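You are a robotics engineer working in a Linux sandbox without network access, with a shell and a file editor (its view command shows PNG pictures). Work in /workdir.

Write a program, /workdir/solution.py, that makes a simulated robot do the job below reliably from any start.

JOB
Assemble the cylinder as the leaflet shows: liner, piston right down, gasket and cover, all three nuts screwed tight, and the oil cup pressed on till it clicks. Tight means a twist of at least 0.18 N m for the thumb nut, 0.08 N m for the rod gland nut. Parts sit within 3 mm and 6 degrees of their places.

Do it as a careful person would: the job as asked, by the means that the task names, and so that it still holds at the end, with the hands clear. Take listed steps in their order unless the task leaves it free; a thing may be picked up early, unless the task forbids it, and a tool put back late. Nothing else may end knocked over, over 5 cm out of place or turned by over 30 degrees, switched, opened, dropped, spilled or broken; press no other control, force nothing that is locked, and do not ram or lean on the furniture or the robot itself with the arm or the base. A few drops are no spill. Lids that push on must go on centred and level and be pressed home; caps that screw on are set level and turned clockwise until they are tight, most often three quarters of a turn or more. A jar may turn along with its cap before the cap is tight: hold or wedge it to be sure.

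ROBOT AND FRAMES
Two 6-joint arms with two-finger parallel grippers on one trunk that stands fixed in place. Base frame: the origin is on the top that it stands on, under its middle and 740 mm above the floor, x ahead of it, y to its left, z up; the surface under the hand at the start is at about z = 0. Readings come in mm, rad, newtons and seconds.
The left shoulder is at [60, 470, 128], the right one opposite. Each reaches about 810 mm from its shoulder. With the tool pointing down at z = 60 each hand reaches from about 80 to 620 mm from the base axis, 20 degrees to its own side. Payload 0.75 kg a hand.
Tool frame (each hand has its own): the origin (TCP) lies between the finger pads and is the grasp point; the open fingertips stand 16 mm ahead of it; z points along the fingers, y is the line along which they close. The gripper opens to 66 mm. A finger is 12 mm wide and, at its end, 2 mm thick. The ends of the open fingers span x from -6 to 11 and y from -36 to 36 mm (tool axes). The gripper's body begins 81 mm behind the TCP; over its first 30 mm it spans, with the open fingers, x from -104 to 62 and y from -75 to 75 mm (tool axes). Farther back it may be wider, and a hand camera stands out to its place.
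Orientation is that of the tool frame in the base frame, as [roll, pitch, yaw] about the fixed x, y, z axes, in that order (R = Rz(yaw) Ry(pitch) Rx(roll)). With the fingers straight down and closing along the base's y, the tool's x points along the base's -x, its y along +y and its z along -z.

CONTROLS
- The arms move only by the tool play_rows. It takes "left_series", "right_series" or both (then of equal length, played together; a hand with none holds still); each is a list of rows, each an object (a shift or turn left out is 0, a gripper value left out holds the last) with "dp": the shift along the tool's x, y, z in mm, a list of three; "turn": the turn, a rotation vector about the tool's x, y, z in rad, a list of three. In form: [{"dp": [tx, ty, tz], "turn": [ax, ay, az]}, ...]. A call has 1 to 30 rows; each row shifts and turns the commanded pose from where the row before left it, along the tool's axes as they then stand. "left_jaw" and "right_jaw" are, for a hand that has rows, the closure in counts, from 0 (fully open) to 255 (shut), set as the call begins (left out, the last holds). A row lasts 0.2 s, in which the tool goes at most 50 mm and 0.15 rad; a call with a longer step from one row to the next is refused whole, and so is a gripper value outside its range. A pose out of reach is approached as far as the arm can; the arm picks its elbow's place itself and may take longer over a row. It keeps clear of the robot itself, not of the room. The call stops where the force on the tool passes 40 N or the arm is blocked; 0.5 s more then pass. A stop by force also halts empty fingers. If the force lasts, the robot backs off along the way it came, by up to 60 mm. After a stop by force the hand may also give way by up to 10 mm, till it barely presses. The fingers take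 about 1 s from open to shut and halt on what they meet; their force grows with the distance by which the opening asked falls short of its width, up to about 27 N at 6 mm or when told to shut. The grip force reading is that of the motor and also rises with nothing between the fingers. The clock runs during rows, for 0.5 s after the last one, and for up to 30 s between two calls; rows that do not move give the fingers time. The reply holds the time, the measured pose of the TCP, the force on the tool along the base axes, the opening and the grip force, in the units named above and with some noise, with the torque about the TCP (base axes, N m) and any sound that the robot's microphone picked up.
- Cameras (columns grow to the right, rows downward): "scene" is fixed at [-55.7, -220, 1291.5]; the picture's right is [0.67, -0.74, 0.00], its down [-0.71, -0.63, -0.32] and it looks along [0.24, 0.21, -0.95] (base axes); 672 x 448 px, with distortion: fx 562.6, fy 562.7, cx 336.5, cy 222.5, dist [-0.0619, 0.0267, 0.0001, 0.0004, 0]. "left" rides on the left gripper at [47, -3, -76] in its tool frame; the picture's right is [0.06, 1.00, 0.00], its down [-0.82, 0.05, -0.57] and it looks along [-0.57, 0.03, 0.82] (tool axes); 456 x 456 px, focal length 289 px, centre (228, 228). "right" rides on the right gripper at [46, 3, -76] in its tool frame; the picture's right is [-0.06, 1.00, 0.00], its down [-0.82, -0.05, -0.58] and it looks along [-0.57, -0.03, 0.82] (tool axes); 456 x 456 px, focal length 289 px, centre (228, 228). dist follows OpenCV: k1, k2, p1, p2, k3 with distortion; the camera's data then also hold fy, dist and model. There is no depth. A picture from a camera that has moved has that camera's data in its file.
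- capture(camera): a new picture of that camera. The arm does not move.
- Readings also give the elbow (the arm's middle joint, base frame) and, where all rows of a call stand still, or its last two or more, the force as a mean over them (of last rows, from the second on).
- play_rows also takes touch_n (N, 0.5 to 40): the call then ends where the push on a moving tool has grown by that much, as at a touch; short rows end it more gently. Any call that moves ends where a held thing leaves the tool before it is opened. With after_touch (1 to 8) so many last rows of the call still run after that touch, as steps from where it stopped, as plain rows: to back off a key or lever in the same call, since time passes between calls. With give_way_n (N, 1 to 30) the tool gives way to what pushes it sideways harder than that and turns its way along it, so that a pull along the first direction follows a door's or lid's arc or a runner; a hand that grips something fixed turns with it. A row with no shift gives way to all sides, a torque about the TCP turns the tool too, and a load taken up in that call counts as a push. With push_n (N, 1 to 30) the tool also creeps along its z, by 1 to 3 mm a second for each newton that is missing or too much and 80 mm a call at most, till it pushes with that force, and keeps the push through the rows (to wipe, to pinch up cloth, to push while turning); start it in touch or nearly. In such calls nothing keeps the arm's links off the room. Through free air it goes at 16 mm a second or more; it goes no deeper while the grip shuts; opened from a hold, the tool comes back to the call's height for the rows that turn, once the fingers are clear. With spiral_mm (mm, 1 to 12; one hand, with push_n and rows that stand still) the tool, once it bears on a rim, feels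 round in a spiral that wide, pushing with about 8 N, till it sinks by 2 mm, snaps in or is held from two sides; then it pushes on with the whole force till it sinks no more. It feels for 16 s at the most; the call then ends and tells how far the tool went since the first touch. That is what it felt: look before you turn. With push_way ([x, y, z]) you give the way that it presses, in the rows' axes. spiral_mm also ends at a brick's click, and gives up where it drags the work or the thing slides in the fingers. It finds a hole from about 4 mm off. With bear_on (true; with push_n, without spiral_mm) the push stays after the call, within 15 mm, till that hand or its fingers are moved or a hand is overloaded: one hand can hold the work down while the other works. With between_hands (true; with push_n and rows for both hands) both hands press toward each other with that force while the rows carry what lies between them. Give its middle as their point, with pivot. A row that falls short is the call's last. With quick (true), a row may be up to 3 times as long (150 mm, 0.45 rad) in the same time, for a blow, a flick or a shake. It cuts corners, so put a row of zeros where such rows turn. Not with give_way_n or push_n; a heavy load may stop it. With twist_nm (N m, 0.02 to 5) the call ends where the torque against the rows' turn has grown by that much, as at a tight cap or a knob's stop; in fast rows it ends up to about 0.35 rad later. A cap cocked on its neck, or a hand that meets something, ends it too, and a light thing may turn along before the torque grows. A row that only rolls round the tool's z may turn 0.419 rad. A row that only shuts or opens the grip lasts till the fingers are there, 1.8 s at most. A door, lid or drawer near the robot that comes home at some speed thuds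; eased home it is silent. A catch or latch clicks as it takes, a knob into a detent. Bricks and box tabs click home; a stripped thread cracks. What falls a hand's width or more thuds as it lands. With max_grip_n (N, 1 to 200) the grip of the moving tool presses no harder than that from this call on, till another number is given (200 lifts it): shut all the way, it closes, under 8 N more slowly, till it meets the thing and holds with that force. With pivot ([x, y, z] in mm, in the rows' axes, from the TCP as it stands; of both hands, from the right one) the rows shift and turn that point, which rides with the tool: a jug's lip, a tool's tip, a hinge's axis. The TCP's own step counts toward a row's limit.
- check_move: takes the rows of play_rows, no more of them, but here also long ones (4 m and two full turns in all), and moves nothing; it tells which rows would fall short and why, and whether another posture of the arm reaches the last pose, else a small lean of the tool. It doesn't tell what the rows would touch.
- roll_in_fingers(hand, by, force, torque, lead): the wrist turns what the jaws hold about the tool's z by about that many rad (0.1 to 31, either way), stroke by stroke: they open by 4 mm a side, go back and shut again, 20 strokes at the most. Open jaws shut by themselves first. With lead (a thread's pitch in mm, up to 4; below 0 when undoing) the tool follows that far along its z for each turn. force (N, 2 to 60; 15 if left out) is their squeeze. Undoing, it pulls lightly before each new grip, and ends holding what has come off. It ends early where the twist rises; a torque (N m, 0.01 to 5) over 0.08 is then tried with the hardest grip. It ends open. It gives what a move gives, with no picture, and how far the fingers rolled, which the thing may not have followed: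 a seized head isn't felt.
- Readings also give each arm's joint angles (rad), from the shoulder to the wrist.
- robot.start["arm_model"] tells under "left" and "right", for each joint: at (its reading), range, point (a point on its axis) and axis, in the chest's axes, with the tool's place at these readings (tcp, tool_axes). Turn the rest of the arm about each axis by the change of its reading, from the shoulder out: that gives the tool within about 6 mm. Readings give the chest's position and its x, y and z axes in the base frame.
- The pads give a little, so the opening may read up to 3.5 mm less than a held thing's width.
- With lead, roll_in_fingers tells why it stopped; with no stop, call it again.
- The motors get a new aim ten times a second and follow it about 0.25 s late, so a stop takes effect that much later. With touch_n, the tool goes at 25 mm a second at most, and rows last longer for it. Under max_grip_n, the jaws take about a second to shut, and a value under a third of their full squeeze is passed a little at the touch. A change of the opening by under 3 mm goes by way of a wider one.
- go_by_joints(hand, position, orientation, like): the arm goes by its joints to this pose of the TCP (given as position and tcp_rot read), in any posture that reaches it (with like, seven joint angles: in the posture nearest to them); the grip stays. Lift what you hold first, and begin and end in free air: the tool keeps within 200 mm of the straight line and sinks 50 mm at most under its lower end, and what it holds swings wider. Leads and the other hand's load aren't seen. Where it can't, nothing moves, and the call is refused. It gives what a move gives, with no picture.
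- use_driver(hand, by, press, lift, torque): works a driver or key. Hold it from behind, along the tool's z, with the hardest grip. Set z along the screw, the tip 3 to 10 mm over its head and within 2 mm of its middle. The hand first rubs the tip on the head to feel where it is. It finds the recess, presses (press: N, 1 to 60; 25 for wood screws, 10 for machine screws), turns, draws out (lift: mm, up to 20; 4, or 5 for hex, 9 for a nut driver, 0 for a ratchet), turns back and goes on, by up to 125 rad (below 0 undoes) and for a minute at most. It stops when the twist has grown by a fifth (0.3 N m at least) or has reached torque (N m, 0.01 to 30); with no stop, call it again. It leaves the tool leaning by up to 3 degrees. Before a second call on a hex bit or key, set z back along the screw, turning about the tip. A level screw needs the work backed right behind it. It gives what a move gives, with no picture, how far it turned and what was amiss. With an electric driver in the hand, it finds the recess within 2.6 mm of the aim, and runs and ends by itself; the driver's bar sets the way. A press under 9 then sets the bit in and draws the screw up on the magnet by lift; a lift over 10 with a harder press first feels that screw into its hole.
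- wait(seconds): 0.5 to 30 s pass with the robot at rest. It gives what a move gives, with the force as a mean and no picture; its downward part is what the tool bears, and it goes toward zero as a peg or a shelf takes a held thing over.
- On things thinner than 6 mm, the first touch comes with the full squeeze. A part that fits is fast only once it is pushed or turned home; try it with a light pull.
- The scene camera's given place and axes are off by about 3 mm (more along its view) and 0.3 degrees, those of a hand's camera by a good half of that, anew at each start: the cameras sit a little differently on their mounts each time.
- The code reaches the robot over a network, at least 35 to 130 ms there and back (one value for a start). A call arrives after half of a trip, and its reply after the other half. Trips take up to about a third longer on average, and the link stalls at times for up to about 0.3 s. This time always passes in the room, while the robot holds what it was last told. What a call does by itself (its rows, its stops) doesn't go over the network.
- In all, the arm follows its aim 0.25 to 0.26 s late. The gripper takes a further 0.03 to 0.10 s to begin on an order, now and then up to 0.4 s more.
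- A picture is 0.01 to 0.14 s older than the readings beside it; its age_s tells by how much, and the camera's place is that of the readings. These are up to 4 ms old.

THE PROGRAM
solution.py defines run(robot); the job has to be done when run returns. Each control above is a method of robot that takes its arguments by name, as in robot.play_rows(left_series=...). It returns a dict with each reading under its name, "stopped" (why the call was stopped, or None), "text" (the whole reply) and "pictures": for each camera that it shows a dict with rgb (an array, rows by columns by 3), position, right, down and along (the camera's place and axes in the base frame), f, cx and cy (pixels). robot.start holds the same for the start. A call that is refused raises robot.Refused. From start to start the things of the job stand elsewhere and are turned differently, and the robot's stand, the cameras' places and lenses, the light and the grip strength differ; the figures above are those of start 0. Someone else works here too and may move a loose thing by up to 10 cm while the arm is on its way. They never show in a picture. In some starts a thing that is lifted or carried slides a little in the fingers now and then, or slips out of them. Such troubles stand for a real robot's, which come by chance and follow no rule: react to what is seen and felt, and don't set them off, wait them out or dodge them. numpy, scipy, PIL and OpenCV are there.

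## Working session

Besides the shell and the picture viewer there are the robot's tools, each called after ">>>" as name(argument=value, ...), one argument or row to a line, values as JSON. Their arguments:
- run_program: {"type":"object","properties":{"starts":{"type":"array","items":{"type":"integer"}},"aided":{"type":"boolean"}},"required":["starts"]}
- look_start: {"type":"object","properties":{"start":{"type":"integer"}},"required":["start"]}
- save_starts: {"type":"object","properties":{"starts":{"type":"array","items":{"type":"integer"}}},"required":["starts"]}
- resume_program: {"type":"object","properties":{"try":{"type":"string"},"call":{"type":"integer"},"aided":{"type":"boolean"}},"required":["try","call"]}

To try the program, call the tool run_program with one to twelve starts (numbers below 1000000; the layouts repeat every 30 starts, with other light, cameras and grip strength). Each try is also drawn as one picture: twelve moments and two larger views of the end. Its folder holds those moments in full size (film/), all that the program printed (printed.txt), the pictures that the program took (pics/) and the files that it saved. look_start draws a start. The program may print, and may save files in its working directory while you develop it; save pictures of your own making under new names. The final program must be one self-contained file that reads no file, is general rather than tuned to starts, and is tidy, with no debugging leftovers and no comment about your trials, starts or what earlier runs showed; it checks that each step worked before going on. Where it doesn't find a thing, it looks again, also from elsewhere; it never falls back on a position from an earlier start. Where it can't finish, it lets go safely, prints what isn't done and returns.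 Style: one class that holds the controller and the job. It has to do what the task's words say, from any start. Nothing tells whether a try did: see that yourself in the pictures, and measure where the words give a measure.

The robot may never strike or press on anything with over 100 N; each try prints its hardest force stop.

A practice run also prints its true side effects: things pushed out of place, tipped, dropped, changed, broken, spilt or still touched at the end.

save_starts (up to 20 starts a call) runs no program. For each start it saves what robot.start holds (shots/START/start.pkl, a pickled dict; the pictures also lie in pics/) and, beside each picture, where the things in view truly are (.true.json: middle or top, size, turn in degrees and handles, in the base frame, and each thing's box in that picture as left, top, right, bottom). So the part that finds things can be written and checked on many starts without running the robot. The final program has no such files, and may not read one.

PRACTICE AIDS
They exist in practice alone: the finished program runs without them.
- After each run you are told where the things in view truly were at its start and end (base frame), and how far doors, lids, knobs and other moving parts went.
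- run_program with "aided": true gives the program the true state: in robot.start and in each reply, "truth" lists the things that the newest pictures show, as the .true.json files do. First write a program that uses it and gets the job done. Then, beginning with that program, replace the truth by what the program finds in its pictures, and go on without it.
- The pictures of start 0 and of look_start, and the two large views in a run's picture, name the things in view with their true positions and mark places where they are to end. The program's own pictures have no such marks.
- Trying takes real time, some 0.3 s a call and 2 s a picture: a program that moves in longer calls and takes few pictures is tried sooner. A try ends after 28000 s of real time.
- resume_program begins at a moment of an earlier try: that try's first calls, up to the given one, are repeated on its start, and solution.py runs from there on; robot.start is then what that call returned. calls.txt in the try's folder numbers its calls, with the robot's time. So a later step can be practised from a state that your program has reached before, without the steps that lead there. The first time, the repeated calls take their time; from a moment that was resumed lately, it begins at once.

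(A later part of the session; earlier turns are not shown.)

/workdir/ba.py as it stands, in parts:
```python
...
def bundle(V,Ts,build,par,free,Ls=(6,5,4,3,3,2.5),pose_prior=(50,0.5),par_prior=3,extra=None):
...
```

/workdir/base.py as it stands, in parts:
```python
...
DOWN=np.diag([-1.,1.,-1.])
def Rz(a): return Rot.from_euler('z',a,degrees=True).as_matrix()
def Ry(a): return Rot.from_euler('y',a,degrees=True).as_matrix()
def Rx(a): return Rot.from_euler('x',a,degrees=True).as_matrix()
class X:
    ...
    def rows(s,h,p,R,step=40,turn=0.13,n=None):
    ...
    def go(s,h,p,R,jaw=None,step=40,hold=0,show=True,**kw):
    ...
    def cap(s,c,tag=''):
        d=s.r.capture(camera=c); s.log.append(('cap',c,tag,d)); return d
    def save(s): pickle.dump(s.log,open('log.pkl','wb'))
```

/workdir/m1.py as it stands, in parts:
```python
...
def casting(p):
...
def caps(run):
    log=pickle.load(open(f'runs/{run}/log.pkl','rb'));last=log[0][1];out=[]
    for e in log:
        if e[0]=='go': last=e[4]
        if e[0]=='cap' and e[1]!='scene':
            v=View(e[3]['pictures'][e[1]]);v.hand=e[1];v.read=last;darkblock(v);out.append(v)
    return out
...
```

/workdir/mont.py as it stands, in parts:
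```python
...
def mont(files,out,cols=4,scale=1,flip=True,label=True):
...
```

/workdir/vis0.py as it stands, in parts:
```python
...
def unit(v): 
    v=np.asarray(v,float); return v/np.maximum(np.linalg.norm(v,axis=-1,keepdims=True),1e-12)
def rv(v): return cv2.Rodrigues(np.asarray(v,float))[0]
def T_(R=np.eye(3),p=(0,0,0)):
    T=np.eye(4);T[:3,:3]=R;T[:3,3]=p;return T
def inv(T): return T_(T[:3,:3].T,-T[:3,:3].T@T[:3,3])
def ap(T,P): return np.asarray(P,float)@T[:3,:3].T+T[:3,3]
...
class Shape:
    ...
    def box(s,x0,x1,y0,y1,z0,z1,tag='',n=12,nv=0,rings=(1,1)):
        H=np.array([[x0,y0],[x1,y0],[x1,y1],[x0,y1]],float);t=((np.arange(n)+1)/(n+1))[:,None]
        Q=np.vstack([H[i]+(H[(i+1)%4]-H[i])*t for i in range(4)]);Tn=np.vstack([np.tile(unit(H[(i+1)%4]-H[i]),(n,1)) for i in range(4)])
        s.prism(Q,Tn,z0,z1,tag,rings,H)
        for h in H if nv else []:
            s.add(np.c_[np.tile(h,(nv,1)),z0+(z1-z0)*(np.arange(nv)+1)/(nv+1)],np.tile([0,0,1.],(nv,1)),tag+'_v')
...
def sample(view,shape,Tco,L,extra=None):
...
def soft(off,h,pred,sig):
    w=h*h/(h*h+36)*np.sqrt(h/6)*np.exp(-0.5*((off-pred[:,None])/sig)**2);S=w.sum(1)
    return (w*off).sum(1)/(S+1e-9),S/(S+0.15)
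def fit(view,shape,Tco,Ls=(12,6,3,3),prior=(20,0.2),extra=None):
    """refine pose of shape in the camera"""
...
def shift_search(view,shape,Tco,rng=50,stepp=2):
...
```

View /workdir/v/m.png

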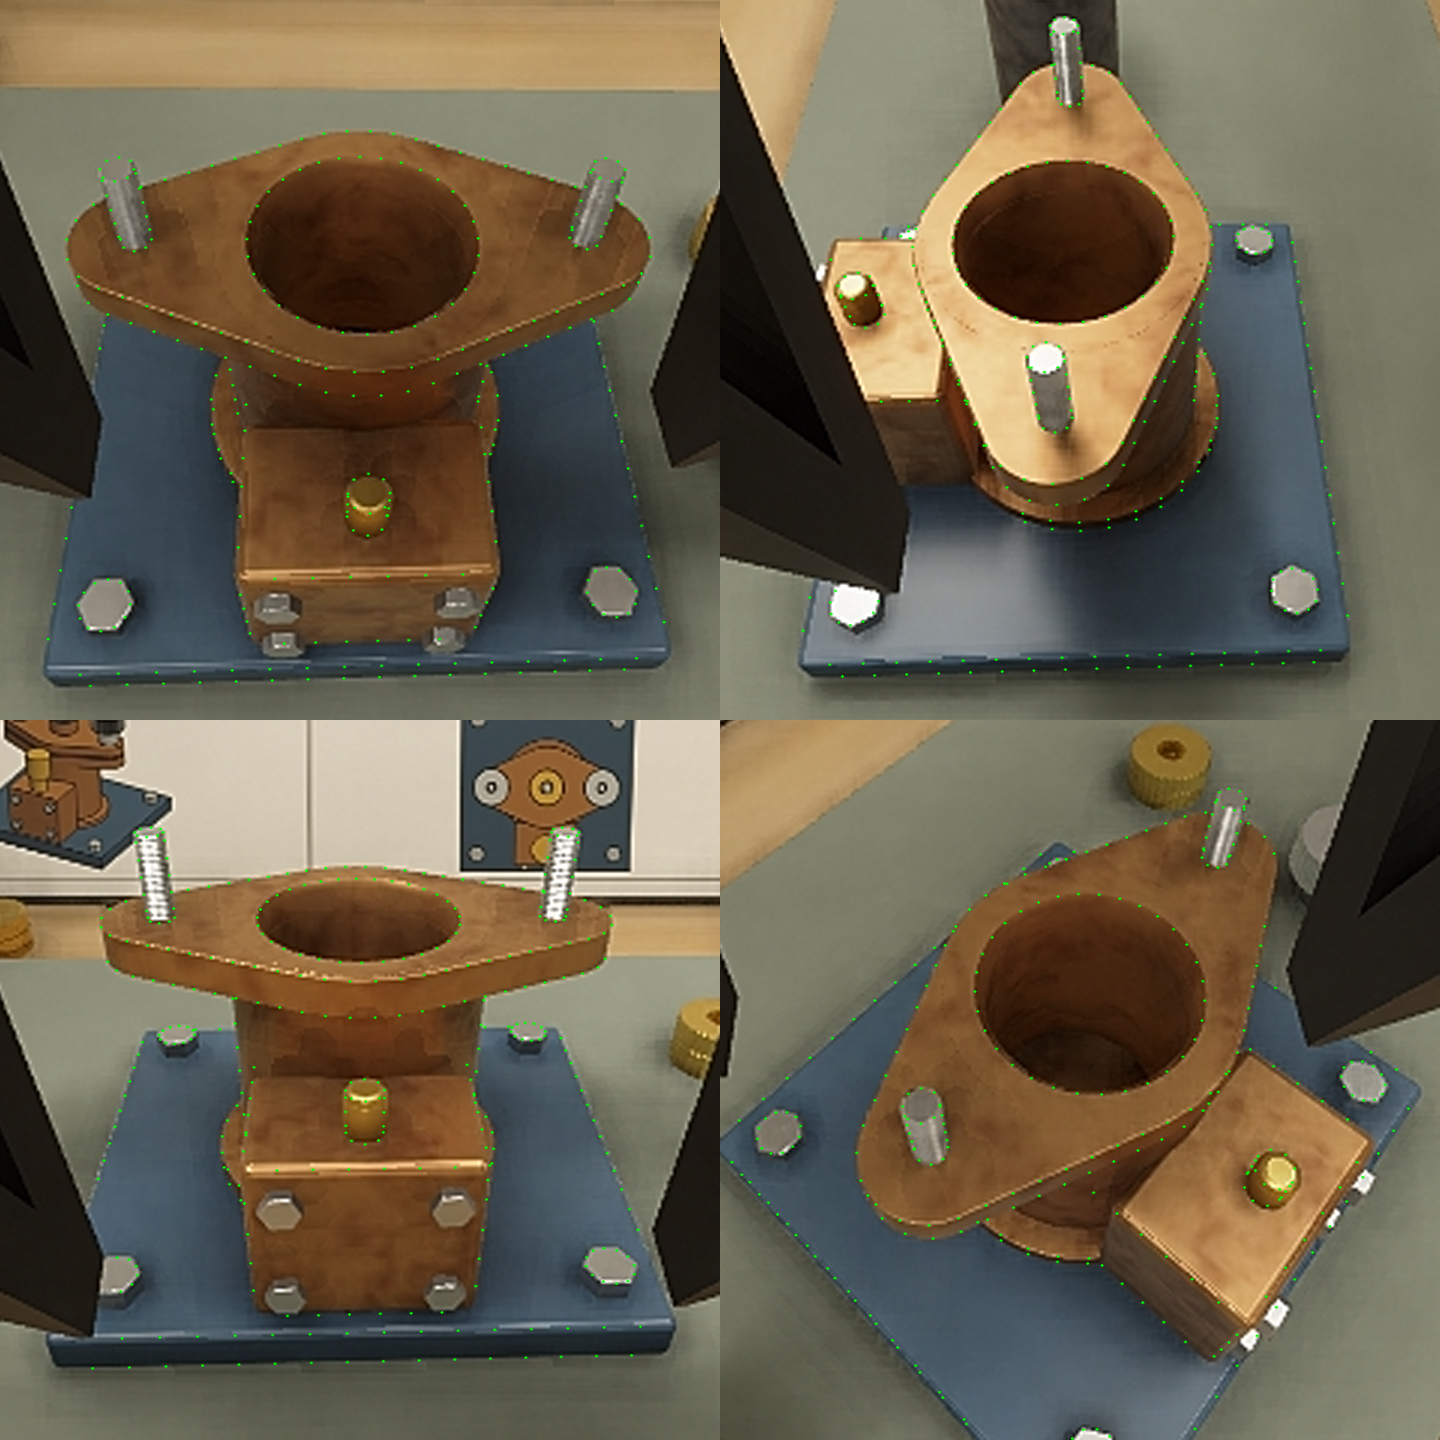

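```bash
cd /workdir && cat > kin.py <<'E'
from vis0 import *
JI=[0,1,3,4,5,6]
class Arm:
    def __init__(s,start,h):
        m=start['arm_model'][h];s.h=h
        s.at=np.array(m['at'])[JI];s.pt=np.array(m['point'])[JI]+start['chest position'];s.ax=unit(np.array(m['axis'])[JI])
        s.T=T_(np.array(m['tool_axes']).T,np.array(m['tcp'])+start['chest position'])
    def fk(s,q):
        T=np.eye(4);pts=[];axs=[]
        for i in range(6):
            pts.append(ap(T,s.pt[i]));axs.append(T[:3,:3]@s.ax[i])
            R=rv(s.ax[i]*(q[i]-s.at[i]));T=T@T_(R,s.pt[i]-R@s.pt[i])
        return T@s.T,np.array(pts),np.array(axs)
    def jac(s,q):
        T,p,a=s.fk(q);return np.vstack([np.cross(a,T[:3,3]-p).T,a.T])
def rpose(d,h): return T_(Rot.from_euler('xyz',d[h+'_tcp_rot']).as_matrix(),d[h+'_position'])
def twist(A,B): return np.r_[B[:3,3]-A[:3,3],Rot.from_matrix(B[:3,:3]@A[:3,:3].T).as_rotvec()]
E
cat > m3.py <<'E'
from m1 import *
from kin import *
V=caps('004_start0');Ts=pickle.load(open('v/T2.pkl','rb'));st=pickle.load(open('runs/004_start0/log.pkl','rb'))[0][1]
A=Arm(st,'right');W=T_(p=(285,-30,9.4))
for v,T in zip(V,Ts):
    q=np.array(v.read['right_joint angles'])[JI];Tr=rpose(v.read,'right')
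    M=inv(Tr)@v.T0;Tt=W@inv(T)@inv(M);tw=twist(Tr,Tt)
    print('fk',(A.fk(q)[0]-Tr)[:3,3],'d',tw[:3],np.degrees(tw[3:]),'q',q,'dq',np.degrees(np.linalg.solve(A.jac(q),tw)))
E
python3 m3.py
```

```text
fk [ 0.   -0.37  0.25] d [ 2.17  2.04 -0.22] [-1.24 -2.11  0.61] q [ 1.15  0.45  1.02 -0.    1.68  1.14] dq [ 0.87  0.92 -1.44 -2.44  0.78  0.02]
fk [ 0.09 -0.36  0.06] d [ 2.77  1.51 -0.73] [-1.21 -2.    1.05] q [ 1.15  0.45  1.18 -0.    1.51  1.14] dq [ 0.73  0.79 -1.13 -2.32  0.61 -0.17]
fk [-0.36 -0.08  0.35] d [ 2.98  1.62 -0.46] [-1.15 -1.89  1.26] q [ 1.2   0.44  1.3  -0.    1.42  1.2 ] dq [ 0.66  0.83 -1.24 -2.21  0.8  -0.22]
fk [-0.52  0.32 -0.35] d [ 1.91  1.28 -1.51] [-1.45 -1.67  0.77] q [0.99 0.63 0.99 0.29 1.7  1.  ] dq [ 0.74  1.   -1.84 -2.14  1.07  0.41]
fk [-0.37 -0.24  0.39] d [ 2.82 -1.52  0.1 ] [-1.6  -1.92  1.32] q [ 1.03  0.41  1.32 -0.    1.43 -0.54] dq [ 0.67  0.3  -0.49 -2.51  0.58 -0.27]
fk [-0.48 -0.31 -0.24] d [ 2.28 -1.89 -0.76] [-1.37 -1.97  1.37] q [ 1.    0.33  1.47 -0.    1.35 -0.57] dq [ 0.71  0.02  0.13 -2.47 -0.07 -0.09]
fk [-0.17 -0.2  -0.65] d [ 1.9  -0.25 -0.07] [-1.45 -2.07  1.22] q [ 1.09  0.36  1.36 -0.    1.42  0.3 ] dq [ 0.86  0.37 -0.56 -2.53  0.53  0.03]
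fk [0.02 0.01 0.24] d [3.42 2.43 0.54] [-0.9  -1.86  0.76] q [ 1.15  0.58  1.   -0.    1.55  1.93] dq [ 0.56  0.99 -1.79 -2.06  0.86 -0.17]
fk [-0.22 -0.18  0.1 ] d [ 4.92  2.46 -0.32] [-1.19 -1.93  0.66] q [ 1.11  0.69  0.82 -0.    1.63  2.67] dq [ 0.49  1.63 -2.85 -2.26  1.42 -0.32]
fk [0.08 0.54 0.34] d [2.75 2.77 1.39] [-0.63 -1.82  1.7 ] q [ 1.42  0.38  1.53 -0.28  1.22  1.52] dq [ 0.5   0.52 -0.76 -1.95  0.42 -0.67]
fk [ 0.05  0.17 -0.05] d [2.33 1.86 0.2 ] [-1.18 -2.02  0.66] q [ 1.15  0.44  1.04 -0.01  1.65  1.14] dq [ 0.81  0.87 -1.44 -2.34  0.8  -0.06]
```

```bash
cd /workdir && cat > e3.py <<'E'
def run(robot):
    x=X(robot);rng=np.random.default_rng(1)
    tr={t['name']:np.array(t['centre']) for t in robot.start['truth']}
    C=tr['cylinder casting']
    for h,o,sg in(('left','right',1),('right','left',-1)):
        x.go(o,x.cmd[o][0]*[1,1,0]+[0,0,270],x.cmd[o][1],show=False)
        x.go(o,[280,-sg*380,270],DOWN,show=False)
        x.go(h,[C[0]-30,C[1]+sg*100,250],DOWN,show=False)
        for i in range(26):
            while 1:
                far=i%2
                p=C*[1,1,0]+[rng.uniform(-70,60),sg*rng.uniform(*((100,330) if far else(-60,100))),rng.uniform(140,240)]
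                d=C-p;az=np.degrees(np.arctan2(d[1],d[0]+46))+rng.uniform(-20,20)
                if not far: az=rng.uniform(-90,90)
                if abs(az)>110: continue
                R=Rz(az)@Ry(rng.uniform(-20,25))@Rx(rng.uniform(-15,15))@DOWN
                c=R.T@(C-p)-[46,0,-76];u=c[1]/(c@[-.57,0,.82]);v=c@[-.82,0,-.57]/(c@[-.57,0,.82])
                if abs(u)<0.25 and -0.45<v<0.25: break
            x.go(h,p,R,hold=2,show=False);x.cap(h)
        x.go(h,[C[0]-30,C[1]+sg*100,260],DOWN,show=False)
    x.save()
E
cat base.py e3.py > solution.py
```

```text
(no output)
```

>>> run_program(
  starts=[0,9],
  aided=true,
)

```text
start 0: the program ran to its end; ended at 178 s after 112 calls; force stops 0; side effects: none; picture: runs/006_start0/film.png
truly, at the start (base frame, mm): cylinder liner middle [275.0, 88.0, 37.0], turned -18.0 degrees; piston middle [435.0, 108.0, 50.0], turned 26.0 degrees; cover gasket middle [245.0, 215.0, 22.0], turned -90.0 degrees; cylinder cover middle [378.0, 234.0, 22.0], turned 94.0 degrees; thumb nut middle [276.0, -134.0, 22.0], turned 110.0 degrees; thumb nut middle [264.0, -235.0, 22.0], turned 104.0 degrees; rod gland nut middle [337.0, -139.0, 17.0], turned 152.0 degrees; oil cup middle [429.0, -202.0, 16.0], turned -124.0 degrees; cylinder casting middle [285.0, -30.0, 53.0], turned -90.0 degrees; cylinder board middle [300.0, -30.0, 11.0], turned -90.0 degrees; leaflet middle [571.0, -15.0, 133.0], turned -90.0 degrees
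truly, at the end (base frame, mm): cylinder liner middle [275.0, 88.0, 37.0], turned -18.0 degrees; piston middle [435.0, 108.0, 50.0], turned 26.0 degrees; cover gasket middle [245.0, 215.0, 22.0], turned -90.0 degrees; cylinder cover middle [378.0, 234.0, 22.0], turned 94.0 degrees; thumb nut middle [276.0, -134.0, 22.0], turned 110.0 degrees; thumb nut middle [264.0, -235.0, 22.0], turned 104.0 degrees; rod gland nut middle [337.0, -139.0, 17.0], turned 152.0 degrees; oil cup middle [429.0, -202.0, 16.0], turned -124.0 degrees; cylinder casting middle [285.0, -30.0, 53.0], turned -90.0 degrees; cylinder board middle [300.0, -30.0, 11.0], turned -90.0 degrees; leaflet middle [571.0, -15.0, 133.0], turned -90.0 degrees

start 9: the program ran to its end; ended at 186 s after 112 calls; force stops 0; side effects: none; picture: runs/006_start9/film.png
truly, at the start (base frame, mm): cylinder liner middle [190.0, 105.0, 37.0], turned -88.0 degrees; piston middle [392.0, 84.0, 50.0], turned -125.0 degrees; cover gasket middle [195.0, 215.0, 22.0], turned -90.0 degrees; cylinder cover middle [344.0, 295.0, 21.0], turned 57.0 degrees; thumb nut middle [190.0, -165.0, 22.0], turned -90.0 degrees; thumb nut middle [225.0, -227.0, 22.0], turned 152.0 degrees; rod gland nut middle [394.0, -17.0, 8.0], turned -143.0 degrees; oil cup middle [317.0, -256.0, 25.0], turned 101.0 degrees; cylinder casting middle [235.0, -30.0, 53.0], turned -90.0 degrees; cylinder board middle [250.0, -30.0, 11.0], turned -90.0 degrees; leaflet middle [525.0, -15.0, 133.0], turned -90.0 degrees
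truly, at the end (base frame, mm): cylinder liner middle [190.0, 105.0, 37.0], turned -88.0 degrees; piston middle [392.0, 84.0, 50.0], turned -125.0 degrees; cover gasket middle [195.0, 215.0, 22.0], turned -90.0 degrees; cylinder cover middle [344.0, 295.0, 21.0], turned 57.0 degrees; thumb nut middle [190.0, -165.0, 22.0], turned -90.0 degrees; thumb nut middle [225.0, -227.0, 22.0], turned 152.0 degrees; rod gland nut middle [394.0, -17.0, 8.0], turned -143.0 degrees; oil cup middle [317.0, -256.0, 25.0], turned 101.0 degrees; cylinder casting middle [235.0, -30.0, 53.0], turned -90.0 degrees; cylinder board middle [250.0, -30.0, 11.0], turned -90.0 degrees; leaflet middle [525.0, -15.0, 133.0], turned -90.0 degrees
```

```bash
cd /workdir && cat > m4.py <<'E'
from m1 import *
from kin import *
from ba import *
P=dict(px0=-57.7,px1=57.7,py=61.5,pz=8.9,bore=20.66,fz=69.5,ft=7.5,fR=28,fr=12,fd=40,sd=40,sr=2.7,sz=86.7,br=27,footr=33,footz=13.4,cx0=-52.8,cy=21.5,cz=46.5,nx=-42.5,nr=3.4,nz=55.9,bx=46,by=50,bz=14.2,bR=4.95,bx0=-95,bx1=125,bw=320,bt=-0.4)
def rig(p):
    s=casting(p);s.box(p['bx0'],p['bx1'],-p['bw'],p['bw'],-9.4,p['bt'],'board',40,rings=(0,1));return s
def getviews(run):
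    V=caps(run);st=pickle.load(open(f'runs/{run}/log.pkl','rb'))[0][1]
    c=[t for t in st['truth'] if t['name']=='cylinder casting'][0]['centre'];W=T_(p=(c[0],c[1],9.4))
    return V,st,W
if __name__=='__main__':
  s=rig(P);sc=casting(P);allV=[];allT=[]
  for run in('006_start0','006_start9'):
    V,st,W=getviews(run);Ts=[]
    for v in V:
        T=inv(v.T0)@W;T=shift_search(v,sc,T,40);T,q,n,r=fit(v,sc,T,(10,6),prior=(5,0.05));T,q,n,r=fit(v,s,T,(8,5,3,3));Ts.append(T)
        if q<0.7: print(run,len(Ts),q,n,r)
    pickle.dump(Ts,open(f'v/{run}.pkl','wb'));allV+=V[::3];allT+=Ts[::3]
  P2,Ts=bundle(allV,allT,rig,P,[k for k in P if k not in('fd','fr','fz')],Ls=(4,3,3,2.5))
E
python3 m4.py
```

```text
rms 0.4144948063457609 w 0.8526676707942358
px0=-57.70(0.03) px1=57.48(0.03) py=61.72(0.03) pz=9.16(0.03) bore=20.51(0.01) ft=7.63(0.04) fR=27.97(0.02) sd=40.09(0.02) sr=2.59(0.01) sz=86.56(0.03) br=26.72(0.04) footr=33.01(0.02) footz=9.94(0.06) cx0=-53.32(0.03) cy=21.21(0.02) cz=46.69(0.04) nx=-42.88(0.03) nr=3.38(0.02) nz=56.28(0.05) bx=46.08(0.02) by=50.11(0.02) bz=14.27(0.04) bR=4.94(0.01) bx0=-95.08(0.04) bx1=124.77(0.05) bw=320.65(0.12) bt=-0.78(0.06)
barrel_s:0.83/0.49 board_t:0.84/0.26 bolt_t:0.91/0.29 bore:0.92/0.37 chest_b:0.85/0.52 chest_t:0.83/0.50 chest_v:0.83/0.61 flange_b:0.78/0.45 flange_t:0.88/0.34 foot_b:0.86/0.45 foot_t:0.88/0.43 nip_b:0.89/0.52 nip_s:0.85/0.59 nip_t:0.82/0.62 plate_b:0.80/0.54 plate_t:0.86/0.40 stud_b:0.79/0.67 stud_s:0.86/0.58 stud_t:0.76/0.55
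```

```bash
cd /workdir && cat > m5.py <<'E'
from m4 import *
P.update(px0=-57.7,px1=57.6,py=61.6,pz=9.9,bore=20.55,fz=70.1,ft=7.6,sr=2.65,sz=87.2,br=26.8,footz=14,cx0=-53.2,cy=21.3,cz=47.3,nx=-42.8,nz=56.9,bz=14.9,bt=0,bw=320.2,bx0=-95,bx1=125)
def info(v,s,T):
    idx,Pp,C,uv,n,off,h,tag=sample(v,s,T,2.5);C=C[idx];n=n[idx]
    g=v.f/C[:,2:]*np.c_[n,-(n*C[:,:2]).sum(1)/C[:,2]];J=np.c_[g,np.cross(C,g)];tg,w=soft(off,h,np.zeros(len(idx)),0.8)
    return J.T@(J*w[:,None])
if __name__=='__main__':
  s=rig(P);D=[]
  for run in('006_start0','006_start9'):
    V,st,W=getviews(run);W[2,3]=9;Ts=pickle.load(open(f'v/{run}.pkl','rb'))
    for v,T in zip(V,Ts):
        T,q,n,r=fit(v,s,T@T_(p=(0,0,-.6)),(3,3,2.5));D.append(dict(run=run,h=v.hand,Tc=W@inv(T),H=info(v,s,T),T0=v.T0,read=v.read,st={k:st[k] for k in('arm_model','chest position')}))
  pickle.dump(D,open('v/D.pkl','wb'))
E
python3 m5.py; cat > m6.py <<'E'
from kin import *
import pickle
from scipy.optimize import least_squares
np.set_printoptions(precision=2,suppress=True,linewidth=190)
D=pickle.load(open('v/D.pkl','rb'))
def grav(A,q):
    T,p,a=A.fk(q);m=[(0.5*(p[1]+p[2]),1.0,1),(0.5*(p[2]+p[4]),1.0,2),(p[4],0.5,3),(ap(T,[-10,0,-110]),0.9,5)]
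    return np.array([sum(w*np.cross(c-p[i],[0,0,-9.81e-3])@a[i] for c,w,k in m if k>=i) for i in range(6)])
for run in('006_start0','006_start9'):
  for h in('left','right'):
    d=[x for x in D if x['run']==run and x['h']==h];A=Arm(d[0]['st'],h)
    Q=np.array([x['read'][h+'_joint angles'] for x in d])[:,JI];Tr=[rpose(x['read'],h) for x in d]
    G=np.array([grav(A,q) for q in Q]);S=np.sign(np.diff(Q,axis=0,prepend=Q[:1]))
    def pred(z,i,mode):
        dq=z[:6]+(z[12:18]*G[i] if mode>0 else 0)+(z[18:24]*S[i] if mode>1 else 0)+(z[24:30]*np.tanh(G[i]/0.05) if mode>2 else 0)
        Tt=A.fk(Q[i]+np.radians(dq))[0]@inv(A.fk(Q[i])[0])@Tr[i]
        return Tt@T_(rv(np.radians(z[9:12])),z[6:9])@inv(Tr[i])@d[i]['T0']
    def res(z,mode,raw=False):
        r=[]
        for i,x in enumerate(d):
            E=inv(pred(z,i,mode))@x['Tc'];e=np.r_[E[:3,3],Rot.from_matrix(E[:3,:3]).as_rotvec()]
            C=np.linalg.inv(x['H'])*4+np.diag([0.2**2]*3+[0.001**2]*3)
            if raw:
                M=inv(Tr[i])@x['T0'];tw=twist(pred(z,i,mode)@inv(M),x['Tc']@inv(M));r.append(np.r_[tw[:3],np.degrees(tw[3:]),np.degrees(np.linalg.solve(A.jac(Q[i]),tw))])
            else: r.append(np.linalg.solve(np.linalg.cholesky(C),e))
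        return np.array(r) if raw else np.r_[np.concatenate(r),z/np.array([5]*6+[2]*3+[.3]*3+[1]*18)]
    print(run,h)
    for mode in(0,1,2,3):
        o=least_squares(res,np.zeros(30),args=(mode,),loss='soft_l1',f_scale=2);z=o.x;R=res(z,mode,True)
        print(' ',mode,'chi',round(np.sqrt((o.fun**2).mean()),2),'off',z[:6],'mount',z[6:12],*([z[12:18],z[18:24],z[24:30]][:mode]),'\n      rms',R.std(0))
E
python3 m6.py
```

```text
006_start0 left
  0 chi 0.76 off [-0.9  -0.27  0.42  2.81 -0.82  1.72] mount [-3.35  1.12  1.3  -0.21 -0.07 -0.01] 
      rms [0.35 0.51 0.51 0.13 0.14 0.06 0.09 0.95 1.86 0.11 1.02 0.18]
  1 chi 0.7 off [-0.89 -0.63  0.07  2.79 -0.85  1.73] mount [-3.4   1.19  1.4  -0.2  -0.05 -0.01] [-0.    0.03  0.07 -0.04 -0.01  0.11] 
      rms [0.37 0.54 0.46 0.13 0.14 0.06 0.09 0.89 1.72 0.11 0.94 0.17]
  2 chi 0.68 off [-0.89 -0.6   0.1   2.8  -0.84  1.73] mount [-3.39  1.16  1.43 -0.21 -0.05 -0.01] [-0.    0.03  0.06  0.04  0.01  0.17] [-0.    0.   -0.    0.03 -0.   -0.02] 
      rms [0.4  0.53 0.46 0.13 0.14 0.06 0.09 0.9  1.74 0.11 0.95 0.18]
  3 chi 0.68 off [-0.89 -0.6   0.13  2.8  -0.83  1.73] mount [-3.4   1.17  1.6  -0.2  -0.05 -0.01] [-0.    0.03  0.06 -0.09 -0.    0.  ] [-0.    0.    0.    0.02 -0.   -0.03] [-0.   -0.02  0.01  0.04  0.01  0.06] 
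      rms [0.39 0.52 0.45 0.13 0.14 0.06 0.09 0.85 1.63 0.11 0.89 0.17]
006_start0 right
  0 chi 1.38 off [ 0.6   0.27 -0.01 -2.37 -0.19 -0.2 ] mount [ 0.86  1.69 -1.23  0.13  0.26 -0.  ] 
      rms [0.55 0.71 1.16 0.16 0.09 0.07 0.18 0.24 0.63 0.1  0.38 0.25]
  1 chi 1.11 off [ 0.59  0.86  2.63 -2.3  -0.28 -0.22] mount [ 1.02  1.55 -1.82  0.23  0.16 -0.01] [-0.   -0.06 -0.47 -0.4   0.36 -0.04] 
      rms [0.57 0.62 0.94 0.17 0.14 0.07 0.22 0.4  0.91 0.13 0.49 0.25]
  2 chi 1.05 off [ 0.6   0.77  1.95 -2.29 -0.22 -0.2 ] mount [ 1.07  1.38 -1.65  0.26  0.14 -0.01] [-0.   -0.05 -0.36 -0.32  0.14 -0.04] [-0.03 -0.02  0.03  0.01 -0.03  0.  ] 
      rms [0.52 0.62 0.88 0.16 0.14 0.07 0.21 0.34 0.76 0.13 0.43 0.26]
  3 chi 1.03 off [ 0.6   0.73  1.8  -2.29 -0.24 -0.2 ] mount [ 1.05  1.37 -1.73  0.25  0.14 -0.01] [ 0.   -0.05 -0.34 -0.23  0.32 -0.01] [-0.02 -0.02  0.03  0.01 -0.03  0.  ] [-0.    0.03  0.07 -0.02 -0.06 -0.03] 
      rms [0.53 0.62 0.86 0.16 0.14 0.07 0.21 0.34 0.77 0.13 0.43 0.26]
006_start9 left
  0 chi 1.28 off [ 1.13  0.91 -0.9  -3.83  1.09 -3.05] mount [ 0.18  0.57 -1.44 -0.05  0.16 -0.01] 
      rms [0.62 0.91 0.92 0.11 0.17 0.06 0.14 0.52 1.05 0.15 0.59 0.24]
  1 chi 0.95 off [ 1.19  1.63 -0.28 -3.95  1.12 -3.02] mount [ 0.71  0.52 -2.07 -0.06  0.07  0.  ] [ 0.   -0.05 -0.15 -0.69  0.65 -0.3 ] 
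      rms [0.55 0.71 0.8  0.13 0.16 0.05 0.13 0.37 0.71 0.15 0.46 0.21]
  2 chi 0.93 off [ 1.2   1.57 -0.6  -3.95  1.15 -3.  ] mount [ 0.83  0.55 -2.05 -0.07  0.07  0.01] [-0.   -0.04 -0.1  -0.66  0.57 -0.07] [-0.02  0.01  0.03 -0.01  0.   -0.03] 
      rms [0.52 0.66 0.78 0.13 0.16 0.06 0.13 0.37 0.72 0.14 0.47 0.21]
  3 chi 0.91 off [ 1.2   1.52 -0.67 -3.96  1.13 -2.99] mount [ 0.82  0.56 -2.31 -0.08  0.05  0.01] [-0.   -0.04 -0.08 -0.34  0.52 -0.  ] [-0.03  0.    0.03 -0.    0.   -0.03] [-0.    0.06 -0.03 -0.08 -0.01 -0.03] 
      rms [0.53 0.67 0.77 0.12 0.16 0.06 0.13 0.37 0.73 0.15 0.46 0.21]
006_start9 right
  0 chi 0.85 off [-1.29  0.04 -0.14  2.71  0.96 -1.72] mount [-3.76 -0.14  2.75  0.06 -0.13  0.01] 
      rms [0.83 0.33 0.58 0.11 0.11 0.05 0.26 0.27 0.48 0.17 0.32 0.29]
  1 chi 0.77 off [-1.28 -0.09 -0.    2.67  0.88 -1.71] mount [-3.78 -0.08  2.25  0.02 -0.07  0.01] [ 0.    0.01 -0.   -0.26 -0.24  0.04] 
      rms [0.88 0.31 0.48 0.1  0.14 0.05 0.27 0.35 0.61 0.18 0.37 0.3 ]
  2 chi 0.72 off [-1.27 -0.06  0.53  2.66  0.84 -1.72] mount [-3.83 -0.02  2.23  0.02 -0.06  0.01] [ 0.    0.01 -0.09 -0.35 -0.04  0.03] [ 0.02 -0.   -0.04 -0.02 -0.   -0.01] 
      rms [0.8  0.34 0.45 0.1  0.13 0.06 0.26 0.36 0.63 0.19 0.37 0.31]
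  3 chi 0.71 off [-1.27 -0.07  0.48  2.65  0.83 -1.72] mount [-3.82 -0.02  2.24  0.02 -0.05  0.01] [ 0.    0.01 -0.08 -0.59  0.07 -0.  ] [ 0.02 -0.01 -0.03 -0.02 -0.   -0.01] [-0.   -0.    0.02  0.04 -0.03  0.01] 
      rms [0.8  0.34 0.46 0.1  0.14 0.06 0.27 0.36 0.63 0.18 0.37 0.31]
```

```bash
cd /workdir && cat > m7.py <<'E'
from kin import *
import pickle
np.set_printoptions(precision=2,suppress=True,linewidth=190)
def grav(A,q):
    T,p,a=A.fk(q);m=[(0.5*(p[1]+p[2]),1.0,1),(0.5*(p[2]+p[4]),1.0,2),(p[4],0.5,3),(ap(T,[-10,0,-110]),0.9,5)]
    return np.array([sum(w*np.cross(c-p[i],[0,0,-9.81e-3])@a[i] for c,w,k in m if k>=i) for i in range(6)])
for run in('006_start0','006_start9'):
  log=pickle.load(open(f'runs/{run}/log.pkl','rb'))
  for h in('left','right'):
    A=Arm(log[0][1],h);E=[];S=[];G=[];Tq=[];prev=np.array(log[0][1][h+'_joint angles'])[JI]
    for e in log:
        if e[0]=='go' and e[1]==h:
            d=e[4];q=np.array(d[h+'_joint angles'])[JI];Tc=T_(e[3],e[2]);Tr=rpose(d,h)
            J=A.jac(q);dq=np.linalg.solve(J,twist(Tr,Tc))
            Jm=J.copy();Jm[:3]/=1000
            E.append(np.degrees(dq));S.append(np.degrees(q-prev));prev=q;G.append(grav(A,q));Tq.append(Jm.T@np.r_[d[h+'_force'],d[h+'_moment']])
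    E=np.array(E);S=np.array(S);G=np.array(G);Tq=np.array(Tq)
    print(run,h)
    for j in range(6):
        p=S[:,j]>3;n=S[:,j]<-3
        print('  j',j,'pos',np.percentile(E[p,j],[10,50,90]),'neg',np.percentile(E[n,j],[10,50,90]),'G',np.percentile(G[:,j],[10,90]),'tau/e',np.polyfit(np.radians(E[:,j]),Tq[:,j],1),np.corrcoef(E[:,j],Tq[:,j])[0,1].round(2))
    if run[-1]=='0' and h=='right': print(np.c_[E,S,G[:,1:3]][:16])
E
python3 m7.py
```

```text
006_start0 left
  j 0 pos [ 0.12  7.96 22.62] neg [ 7.25 12.16 22.33] G [0. 0.] tau/e [-0.25  0.14] -0.07
  j 1 pos [-155.62    3.63   53.29] neg [-15.59  -1.13   6.9 ] G [ 8.08 12.18] tau/e [-0.04  0.48] -0.05
  j 2 pos [-30.98  -0.87  19.3 ] neg [-103.44   -5.1   299.07] G [5.07 5.83] tau/e [0.13 0.49] 0.1
  j 3 pos [-22.27  -4.33   0.61] neg [-13.15  -0.7   10.83] G [-0.33  0.09] tau/e [ 0.03 -0.02] 0.03
  j 4 pos [-134.2     1.78   60.27] neg [-23.22   1.39  25.78] G [-0.02  0.26] tau/e [-0.41  0.35] -0.21
  j 5 pos [20.18 54.03 68.33] neg [-0.37 46.19 61.16] G [-0.02  0.01] tau/e [-0.02  0.01] -0.28
006_start0 right
  j 0 pos [-1.31 -0.42  0.99] neg [ 1.19  5.74 11.49] G [0. 0.] tau/e [ 0.23 -0.  ] 0.05
  j 1 pos [10.4  13.01 25.28] neg [ 5.87  9.7  10.86] G [ 3.76 10.17] tau/e [-0.16  0.31] -0.11
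  j 2 pos [-10.62  -8.31  -4.47] neg [-46.17 -17.52  -4.42] G [5.44 5.84] tau/e [-0.4  0. ] -0.13
  j 3 pos [-1.14  1.72  4.77] neg [-1.86  1.19  3.62] G [-0.19  0.11] tau/e [-1.29 -0.02] -0.5
  j 4 pos [ 0.97  7.06 24.22] neg [0.26 1.34 3.41] G [-0.06  0.29] tau/e [0.95 0.04] 0.27
  j 5 pos [1.26 5.65 9.96] neg [ 4.15  8.73 16.2 ] G [-0.02  0.01] tau/e [ 0.08 -0.01] 0.24
[[   0.01    0.58   -0.71    0.02    0.29    0.01    0.      1.15   -8.88    0.      7.62    0.      9.83    5.44]
 [   0.28   -0.04    0.09   -0.24    0.23    0.22  -30.19  -41.31   48.36    0.17   -8.02  -29.91    3.95    5.62]
 [   0.01    0.88   -0.9    -0.01    0.38    0.1    38.22   27.96  -25.78   -0.17   -2.41   37.99    8.14    5.61]
 [  -0.89  135.02 -265.02   15.2   131.17   26.33   -1.32   42.74  -63.6     7.62   27.62   12.49   12.45    4.94]
 [   5.74    9.54   -8.53   -1.11    2.61   10.43  -11.12  -66.52  104.68   -9.11  -62.4  -101.87    4.75    5.8 ]
 [  -0.56   15.78  -23.14    4.85   10.09    5.25   13.01   42.91  -62.68    5.9    54.26   74.89   10.49    5.37]
 [   4.36    9.81   -9.11    1.64    0.84    8.38   -8.48  -39.99   61.08    5.39  -43.26  -52.6     5.02    5.62]
 [   0.92   11.95  -13.13    1.49    3.51    5.35    8.59   11.57  -20.68   -0.97   -0.23   -6.47    7.02    5.87]
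 [   5.91   10.82   -8.77   -1.56    1.54   10.75   -8.42  -20.57   21.08  -11.8    -5.21    3.9     3.97    5.92]
 [   1.73   10.71  -12.63    3.1     3.67    7.02    0.11   33.    -28.19   19.19   21.72   50.08    8.48    5.5 ]
 [  10.16    7.76   -6.05   -2.51   -0.29   15.13  -18.79  -33.23   32.95   -5.79  -19.48 -101.81    3.76    5.75]
 [   0.27   13.48  -18.09    3.5     7.33    5.57   24.69   42.8   -53.92   -4.81   29.39  131.04    9.84    5.54]
 [  10.34    9.97   -6.86   -1.93    0.33   15.32  -15.18  -50.42   57.81   -4.13  -26.99  -96.72    2.75    5.84]
 [   1.     12.32  -16.14    1.8     6.27    6.46    9.57   49.73  -55.      9.     14.9   123.01    9.86    5.65]
 [   6.26    9.8    -8.1    -0.02    0.51   10.59   -5.39  -38.5    44.86   -4.18  -12.2  -129.32    4.33    5.78]
 [  -0.42   14.02  -19.28    3.46    8.36    4.88   12.72   40.62  -49.56   -3.21   26.81  140.03    9.95    5.46]]
006_start9 left
  j 0 pos [-0.08  7.81 21.8 ] neg [ 3.97 15.72 27.14] G [0. 0.] tau/e [-0.79  0.26] -0.26
  j 1 pos [-11.33   2.95  41.49] neg [-24.14  -4.93   4.1 ] G [ 7.16 11.2 ] tau/e [0.54 0.59] 0.24
  j 2 pos [-0.73  4.92 19.03] neg [-82.11  -4.29  20.66] G [5.22 5.8 ] tau/e [-0.55  0.47] -0.11
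  j 3 pos [-12.85  -3.06   1.95] neg [-11.05  -1.35   1.93] G [-0.3   0.12] tau/e [-0.12 -0.03] -0.08
  j 4 pos [-12.96   4.06  42.42] neg [-10.04  -0.01  19.31] G [-0.04  0.22] tau/e [0.45 0.24] 0.07
  j 5 pos [ 6.48 40.42 55.04] neg [ 5.25 41.84 60.16] G [-0.02  0.01] tau/e [-0.02  0.01] -0.24
006_start9 right
  j 0 pos [-0.87 -0.28  0.11] neg [0.2  2.95 9.8 ] G [0. 0.] tau/e [-1.61  0.25] -0.31
  j 1 pos [ 6.23  8.59 18.44] neg [4.05 6.09 8.52] G [ 3.24 10.16] tau/e [1.6  0.03] 0.29
  j 2 pos [-8.64 -4.98 -2.52] neg [-33.27 -10.44  -3.01] G [5.42 5.84] tau/e [-3.41 -0.46] -0.32
  j 3 pos [-1.26  1.54  3.3 ] neg [-0.63  0.79  1.78] G [-0.17  0.1 ] tau/e [-2.24  0.04] -0.46
  j 4 pos [ 0.92  3.82 16.  ] neg [-0.27  0.68  2.86] G [-0.08  0.28] tau/e [ 5.73 -0.17] 0.48
  j 5 pos [1.18 3.31 5.5 ] neg [ 2.24  5.48 11.47] G [-0.02  0.02] tau/e [ 0.16 -0.02] 0.27
```

```bash
cd /workdir && cat >> m7.py <<'E'
print('=======')
log=pickle.load(open(f'runs/006_start0/log.pkl','rb'))
k=0
for e in log:
    if e[0]=='go' and (e[4]['stopped'] or len(e[4]['text'].split('\n'))>20) and k<3: print(e[1],e[2],e[4]['stopped'],[l for l in e[4]['text'].split('\n') if not l.startswith(('left_','right_','chest'))]);k+=1
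E
sed -i "s/for run in('006_start0','006_start9'):/for run in('004_start0','005_start0'):/; s/print('  j',j,'pos',np.percentile(E\[p,j\],\[10,50,90\]),'neg',np.percentile(E\[n,j\],\[10,50,90\])/if p.any() and n.any(): print('  j',j,'pos',np.percentile(E[p,j],[10,50,90]),'neg',np.percentile(E[n,j],[10,50,90])/; s/if run\[-1\]=='0' and h=='right'/if run[2]=='5' and h=='left'/" m7.py; python3 m7.py 2>&1 | tail -52
```

```text
004_start0 left
004_start0 right
  j 0 pos [-0.07  0.09  0.16] neg [-0.02  0.03  0.08] G [0. 0.] tau/e [81.17  0.06] 0.46
  j 1 pos [0.04 0.2  0.55] neg [-1.23 -1.2  -1.11] G [ 9.82 11.83] tau/e [28.34  0.42] 0.48
  j 2 pos [0.24 0.54 0.74] neg [-0.62 -0.13  0.28] G [5.49 5.61] tau/e [-232.46    0.83] -0.68
  j 3 pos [0.36 0.37 0.38] neg [0.17 0.31 0.46] G [-0.04  0.09] tau/e [-32.16   0.09] -0.64
  j 4 pos [-0.21 -0.02  0.58] neg [-0.56 -0.28 -0.14] G [-0.06  0.06] tau/e [117.65   0.5 ] 0.4
  j 5 pos [0.01 0.32 0.51] neg [-0.55 -0.18  0.04] G [-0.  0.] tau/e [-2.01 -0.01] -0.43
005_start0 left
  j 0 pos [-0.01  0.14  0.27] neg [-0.19 -0.01  0.15] G [0. 0.] tau/e [-7.41  0.03] -0.05
  j 1 pos [0.27 0.41 0.52] neg [-0.82 -0.59 -0.23] G [ 5.22 10.34] tau/e [7.18 0.43] 0.11
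  j 2 pos [-0.03  0.44  0.56] neg [-0.69 -0.39 -0.19] G [4.64 5.47] tau/e [-297.24    0.17] -0.82
  j 3 pos [-0.46 -0.3   0.3 ] neg [-0.29 -0.07  0.1 ] G [-0.16  0.22] tau/e [ 1.39 -0.01] 0.03
  j 4 pos [-0.03  0.26  0.69] neg [-0.3   0.04  0.16] G [-0.17  0.2 ] tau/e [40.65  0.17] 0.13
  j 5 pos [-0.    0.11  0.8 ] neg [-0.29 -0.12  0.17] G [-0.  0.] tau/e [-1.28  0.01] -0.3
[[  -0.15    0.79    0.15   -0.04    0.1    -0.22   -5.16   -0.06   33.29   17.76  -16.16  -11.57    7.48    4.67]
 [   0.26   -0.59    0.63   -0.35   -0.32    0.42   14.55  -10.43   13.06  -17.48  -20.34   21.08    6.02    4.75]
 [   0.17   -0.41    0.53    0.08   -0.29    0.06   17.65   -3.09    8.82  -26.3    -7.28   34.32    5.26    4.46]
 [  -0.      0.46   -0.53   -0.3     0.29    0.42  -35.52   -5.61    1.49   35.98   -1.03 -148.4     4.73    4.77]
 [   0.14    0.54   -0.44    0.04    0.32   -0.1    12.61    6.19  -10.2    -9.17   15.01   63.66    5.75    4.85]
 [  -0.2     0.41   -0.21   -0.27    0.16   -0.26   -8.71   30.14  -36.38  -21.2    24.01  -48.7    10.      4.88]
 [  -0.18   -0.94    0.46   -0.3     0.06   -0.1   -13.87  -13.41   19.31   20.45  -27.79  -18.68    8.23    4.89]
 [   0.2    -0.79    0.5    -0.64   -0.25    0.83    2.29   -8.59   13.87    3.04  -14.9    44.98    6.89    4.78]
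 [   0.27    0.51   -0.43   -0.39    0.19    0.79    5.67    5.67  -10.89   -2.81   14.21   52.54    7.85    4.91]
 [   0.01   -0.62    0.42   -0.2     0.04    0.02   10.08   -5.1    14.21  -24.01  -19.42   27.5     6.76    4.56]
 [   0.05   -0.56   -0.81    0.02    0.66   -0.41    0.     -9.68   -9.28    5.79   18.33   -8.94    6.21    5.47]
 [   0.07    0.43   -0.63    0.51    0.39    0.11   15.81   20.68  -21.6    17.42   11.75    7.79    9.08    5.32]
 [   0.04    0.36   -0.13    0.24   -0.04   -0.12  -12.38   10.94  -16.44   20.11   20.91  -14.38   10.47    5.28]
 [  -0.16   -0.74    0.27    0.14    0.25   -0.24   -1.6   -20.4    34.61   -8.14  -40.28  -95.91    7.58    5.16]
 [   0.05    0.31   -0.35   -0.13   -0.06    0.15   -8.31    8.88  -12.49  -11.     -0.29   42.8     9.07    5.38]
 [  -0.01    0.22   -0.26   -0.3    -0.03    0.1    -8.19    9.28  -16.27    8.54   16.27  -55.98   10.37    5.47]]
005_start0 right
  j 0 pos [-0.04  0.18  0.46] neg [-0.09 -0.03  0.11] G [0. 0.] tau/e [-50.87   0.07] -0.4
  j 1 pos [0.45 0.56 0.68] neg [-0.31 -0.24 -0.19] G [5.06 9.23] tau/e [18.5  -0.12] 0.28
  j 2 pos [0.15 0.18 0.22] neg [-0.61 -0.41 -0.21] G [4.44 5.32] tau/e [-363.57   -0.45] -0.89
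  j 3 pos [-0.83 -0.36 -0.1 ] neg [-0.36 -0.27  0.19] G [-0.21  0.14] tau/e [-6.96 -0.03] -0.19
  j 4 pos [0.04 0.24 0.57] neg [-0.18 -0.05  0.23] G [-0.31  0.23] tau/e [101.17   0.08] 0.39
  j 5 pos [-0.25  0.07  0.46] neg [-0.19  0.33  0.77] G [-0.  0.] tau/e [-5.13  0.03] -0.7
=======
left [254.42 -17.44 153.4 ] None ['time: 6.6', "left joints allow a turn about the tool's z of: [3.316, -2.618]"]
left [251.   106.95 236.99] None ['time: 8.4', "left joints allow a turn about the tool's z of: [3.142, -2.793]"]
left [239.87 -76.95 225.52] None ['time: 12.1', 'left hand out of reach, approached as far as the arm can: row 15 (row 15: the arm is stretched; short by 10.0 mm and 0.105 rad)', "left joints allow a turn about the tool's z of: [5.061, -0.873]"]
```

```bash
cd /workdir && cat > e4.py <<'E'
sys.path.insert(0,'/workdir')
from kin import *
def run(robot):
    x=X(robot);A={h:Arm(robot.start,h) for h in('left','right')};out=[]
    for pl,pr in(([285,-30,170],[280,-330,150]),([280,300,120],[285,-30,170])):
        for h,p in sorted((('left',pl),('right',pr)),key=lambda a:-abs(a[1][1])): x.go(h,p,DOWN,hold=2)
        q0={h:np.array(x.last[h+'_joint angles'])[JI] for h in A};T0={h:T_(x.cmd[h][1],x.cmd[h][0]) for h in A}
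        seq=np.r_[np.arange(0,2.01,.25),np.arange(1.8,-2.01,-.2),np.arange(-1.8,1.01,.2),1,1,1,1.1,1.2,1.3,1.4,-1,-1,-1.1,-1.2,-1.3,-1.4,-1.5,1,1,-2,-2,2,2]
        for a in seq:
            kw={}
            for h in A:
                dq=np.radians(a)*np.array([.6,1,1,1,1,1])
                T=A[h].fk(q0[h]+dq)[0]@inv(A[h].fk(q0[h])[0])@T0[h]
                kw[h+'_series']=x.rows(h,T[:3,3],T[:3,:3],n=2)+[{'dp':[0,0,0]}]*2;x.cmd[h]=(T[:3,3],T[:3,:3])
            x.last=robot.play_rows(**kw)
            out.append((a,{h:(np.array(x.last[h+'_joint angles'])[JI],np.degrees(np.linalg.solve(A[h].jac(q0[h]),twist(rpose(x.last,h),T_(x.cmd[h][1],x.cmd[h][0])))),x.last[h+'_force'],x.last[h+'_moment'],q0[h]) for h in A}))
    pickle.dump(out,open('out.pkl','wb'));x.save()
E
cat base.py e4.py > solution.py; python3 -c "import matplotlib; print(matplotlib.__version__)"
```

```text
Traceback (most recent call last):
  File "<string>", line 1, in <module>
    import matplotlib; print(matplotlib.__version__)
    ^^^^^^^^^^^^^^^^^
ModuleNotFoundError: No module named 'matplotlib'
```

>>> run_program(
  starts=[0],
  aided=true,
)

```text
start 0: the program ran to its end; ended at 187 s after 132 calls; force stops 0; side effects: none; picture: runs/007_start0/film.png
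truly, at the start (base frame, mm): cylinder liner middle [275.0, 88.0, 37.0], turned -18.0 degrees; piston middle [435.0, 108.0, 50.0], turned 26.0 degrees; cover gasket middle [245.0, 215.0, 22.0], turned -90.0 degrees; cylinder cover middle [378.0, 234.0, 22.0], turned 94.0 degrees; thumb nut middle [276.0, -134.0, 22.0], turned 110.0 degrees; thumb nut middle [264.0, -235.0, 22.0], turned 104.0 degrees; rod gland nut middle [337.0, -139.0, 17.0], turned 152.0 degrees; oil cup middle [429.0, -202.0, 16.0], turned -124.0 degrees; cylinder casting middle [285.0, -30.0, 53.0], turned -90.0 degrees; cylinder board middle [300.0, -30.0, 11.0], turned -90.0 degrees; leaflet middle [571.0, -15.0, 133.0], turned -90.0 degrees
truly, at the end (base frame, mm): cylinder liner middle [275.0, 88.0, 37.0], turned -18.0 degrees; piston middle [435.0, 108.0, 50.0], turned 26.0 degrees; cover gasket middle [245.0, 215.0, 22.0], turned -90.0 degrees; cylinder cover middle [378.0, 234.0, 22.0], turned 94.0 degrees; thumb nut middle [276.0, -134.0, 22.0], turned 110.0 degrees; rod gland nut middle [337.0, -139.0, 17.0], turned 152.0 degrees; oil cup middle [429.0, -202.0, 16.0], turned -124.0 degrees; cylinder casting middle [285.0, -30.0, 53.0], turned -90.0 degrees; cylinder board middle [300.0, -30.0, 11.0], turned -90.0 degrees; leaflet middle [571.0, -15.0, 133.0], turned -90.0 degrees
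 right t 2.2 cmd [ 280. -330.  150.] err [-0.2  1.7 -0.4] rot [ 0.09  0.11 -0.02] F [6.4, 4.2, 1.4] M [-0.26, 0.2, 0.01] gap 66.0 0.0 
 left t 4.4 cmd [285. -30. 170.] err [-1.  -1.2  1. ] rot [ 0.21 -0.17 -0.32] F [1.2, -3.2, 2.4] M [0.23, 0.1, 0.03] gap 66.1 0.0 
 left t 95.6 cmd [280. 300. 120.] err [ 0.2 -3.1 -0.8] rot [ 0.09  0.17 -0.03] F [5.6, -4.7, 1.7] M [0.24, 0.17, 0.0] gap 66.1 0.2 
 right t 98.2 cmd [285. -30. 170.] err [-0.5 -2.1  1.1] rot [ 0.09 -0.23  0.26] F [-5.2, -10.5, -3.7] M [0.31, -0.02, 0.02] gap 66.0 0.1
```

```bash
cd /workdir && cat > plot.py <<'E'
import cv2,numpy as np
COL=[(200,0,0),(0,0,220),(0,150,0),(0,140,220),(160,0,160),(0,0,0)]
def plot(series,title='',size=(400,260),xl=None,yl=None):
    im=np.full((size[1],size[0],3),255,np.uint8)
    X=np.concatenate([np.asarray(s[0],float) for s in series]);Y=np.concatenate([np.asarray(s[1],float) for s in series])
    xl=xl or (X.min(),X.max()+1e-9);yl=yl or (Y.min(),Y.max()+1e-9)
    f=lambda x,y:(int(40+(x-xl[0])/(xl[1]-xl[0])*(size[0]-50)),int(size[1]-20-(y-yl[0])/(yl[1]-yl[0])*(size[1]-40)))
    for t in np.linspace(0,1,5):
        x=xl[0]+t*(xl[1]-xl[0]);y=yl[0]+t*(yl[1]-yl[0])
        cv2.line(im,f(x,yl[0]),f(x,yl[1]),(220,)*3);cv2.line(im,f(xl[0],y),f(xl[1],y),(220,)*3)
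        cv2.putText(im,f'{x:.3g}',(f(x,0)[0]-12,size[1]-5),0,.35,(0,0,0));cv2.putText(im,f'{y:.3g}',(1,f(0,y)[1]+4),0,.35,(0,0,0))
    for k,s in enumerate(series):
        pts=[f(a,b) for a,b in zip(s[0],s[1])]
        for i,p in enumerate(pts):
            cv2.circle(im,p,2,COL[k%6],-1)
            if i and len(s)<3: cv2.line(im,pts[i-1],p,COL[k%6],1,cv2.LINE_AA)
    cv2.putText(im,title,(45,13),0,.45,(0,0,0));return im
E
cat > m8.py <<'E'
from kin import *
from plot import *
import pickle,mont
o=pickle.load(open('runs/007_start0/out.pkl','rb'));n=len(o)//2;ims=[]
for h in('left','right'):
  for j in range(6):
    S=[]
    for part in(o[:n],o[n:]):
        a=np.array([p[0] for p in part])*(.6 if j==0 else 1);q=np.degrees([p[1][h][0][j]-p[1][h][4][j] for p in part])
        S.append((np.arange(n),a-q))
    S.append((np.arange(n),a/3))
    ims.append(plot(S,f'{h} j{j} cmd-q',size=(520,250),yl=(-1.5,1.5)))
mont.mont(ims,'v/m.png',3)
E
python3 m8.py
```

```text
(no output)
```

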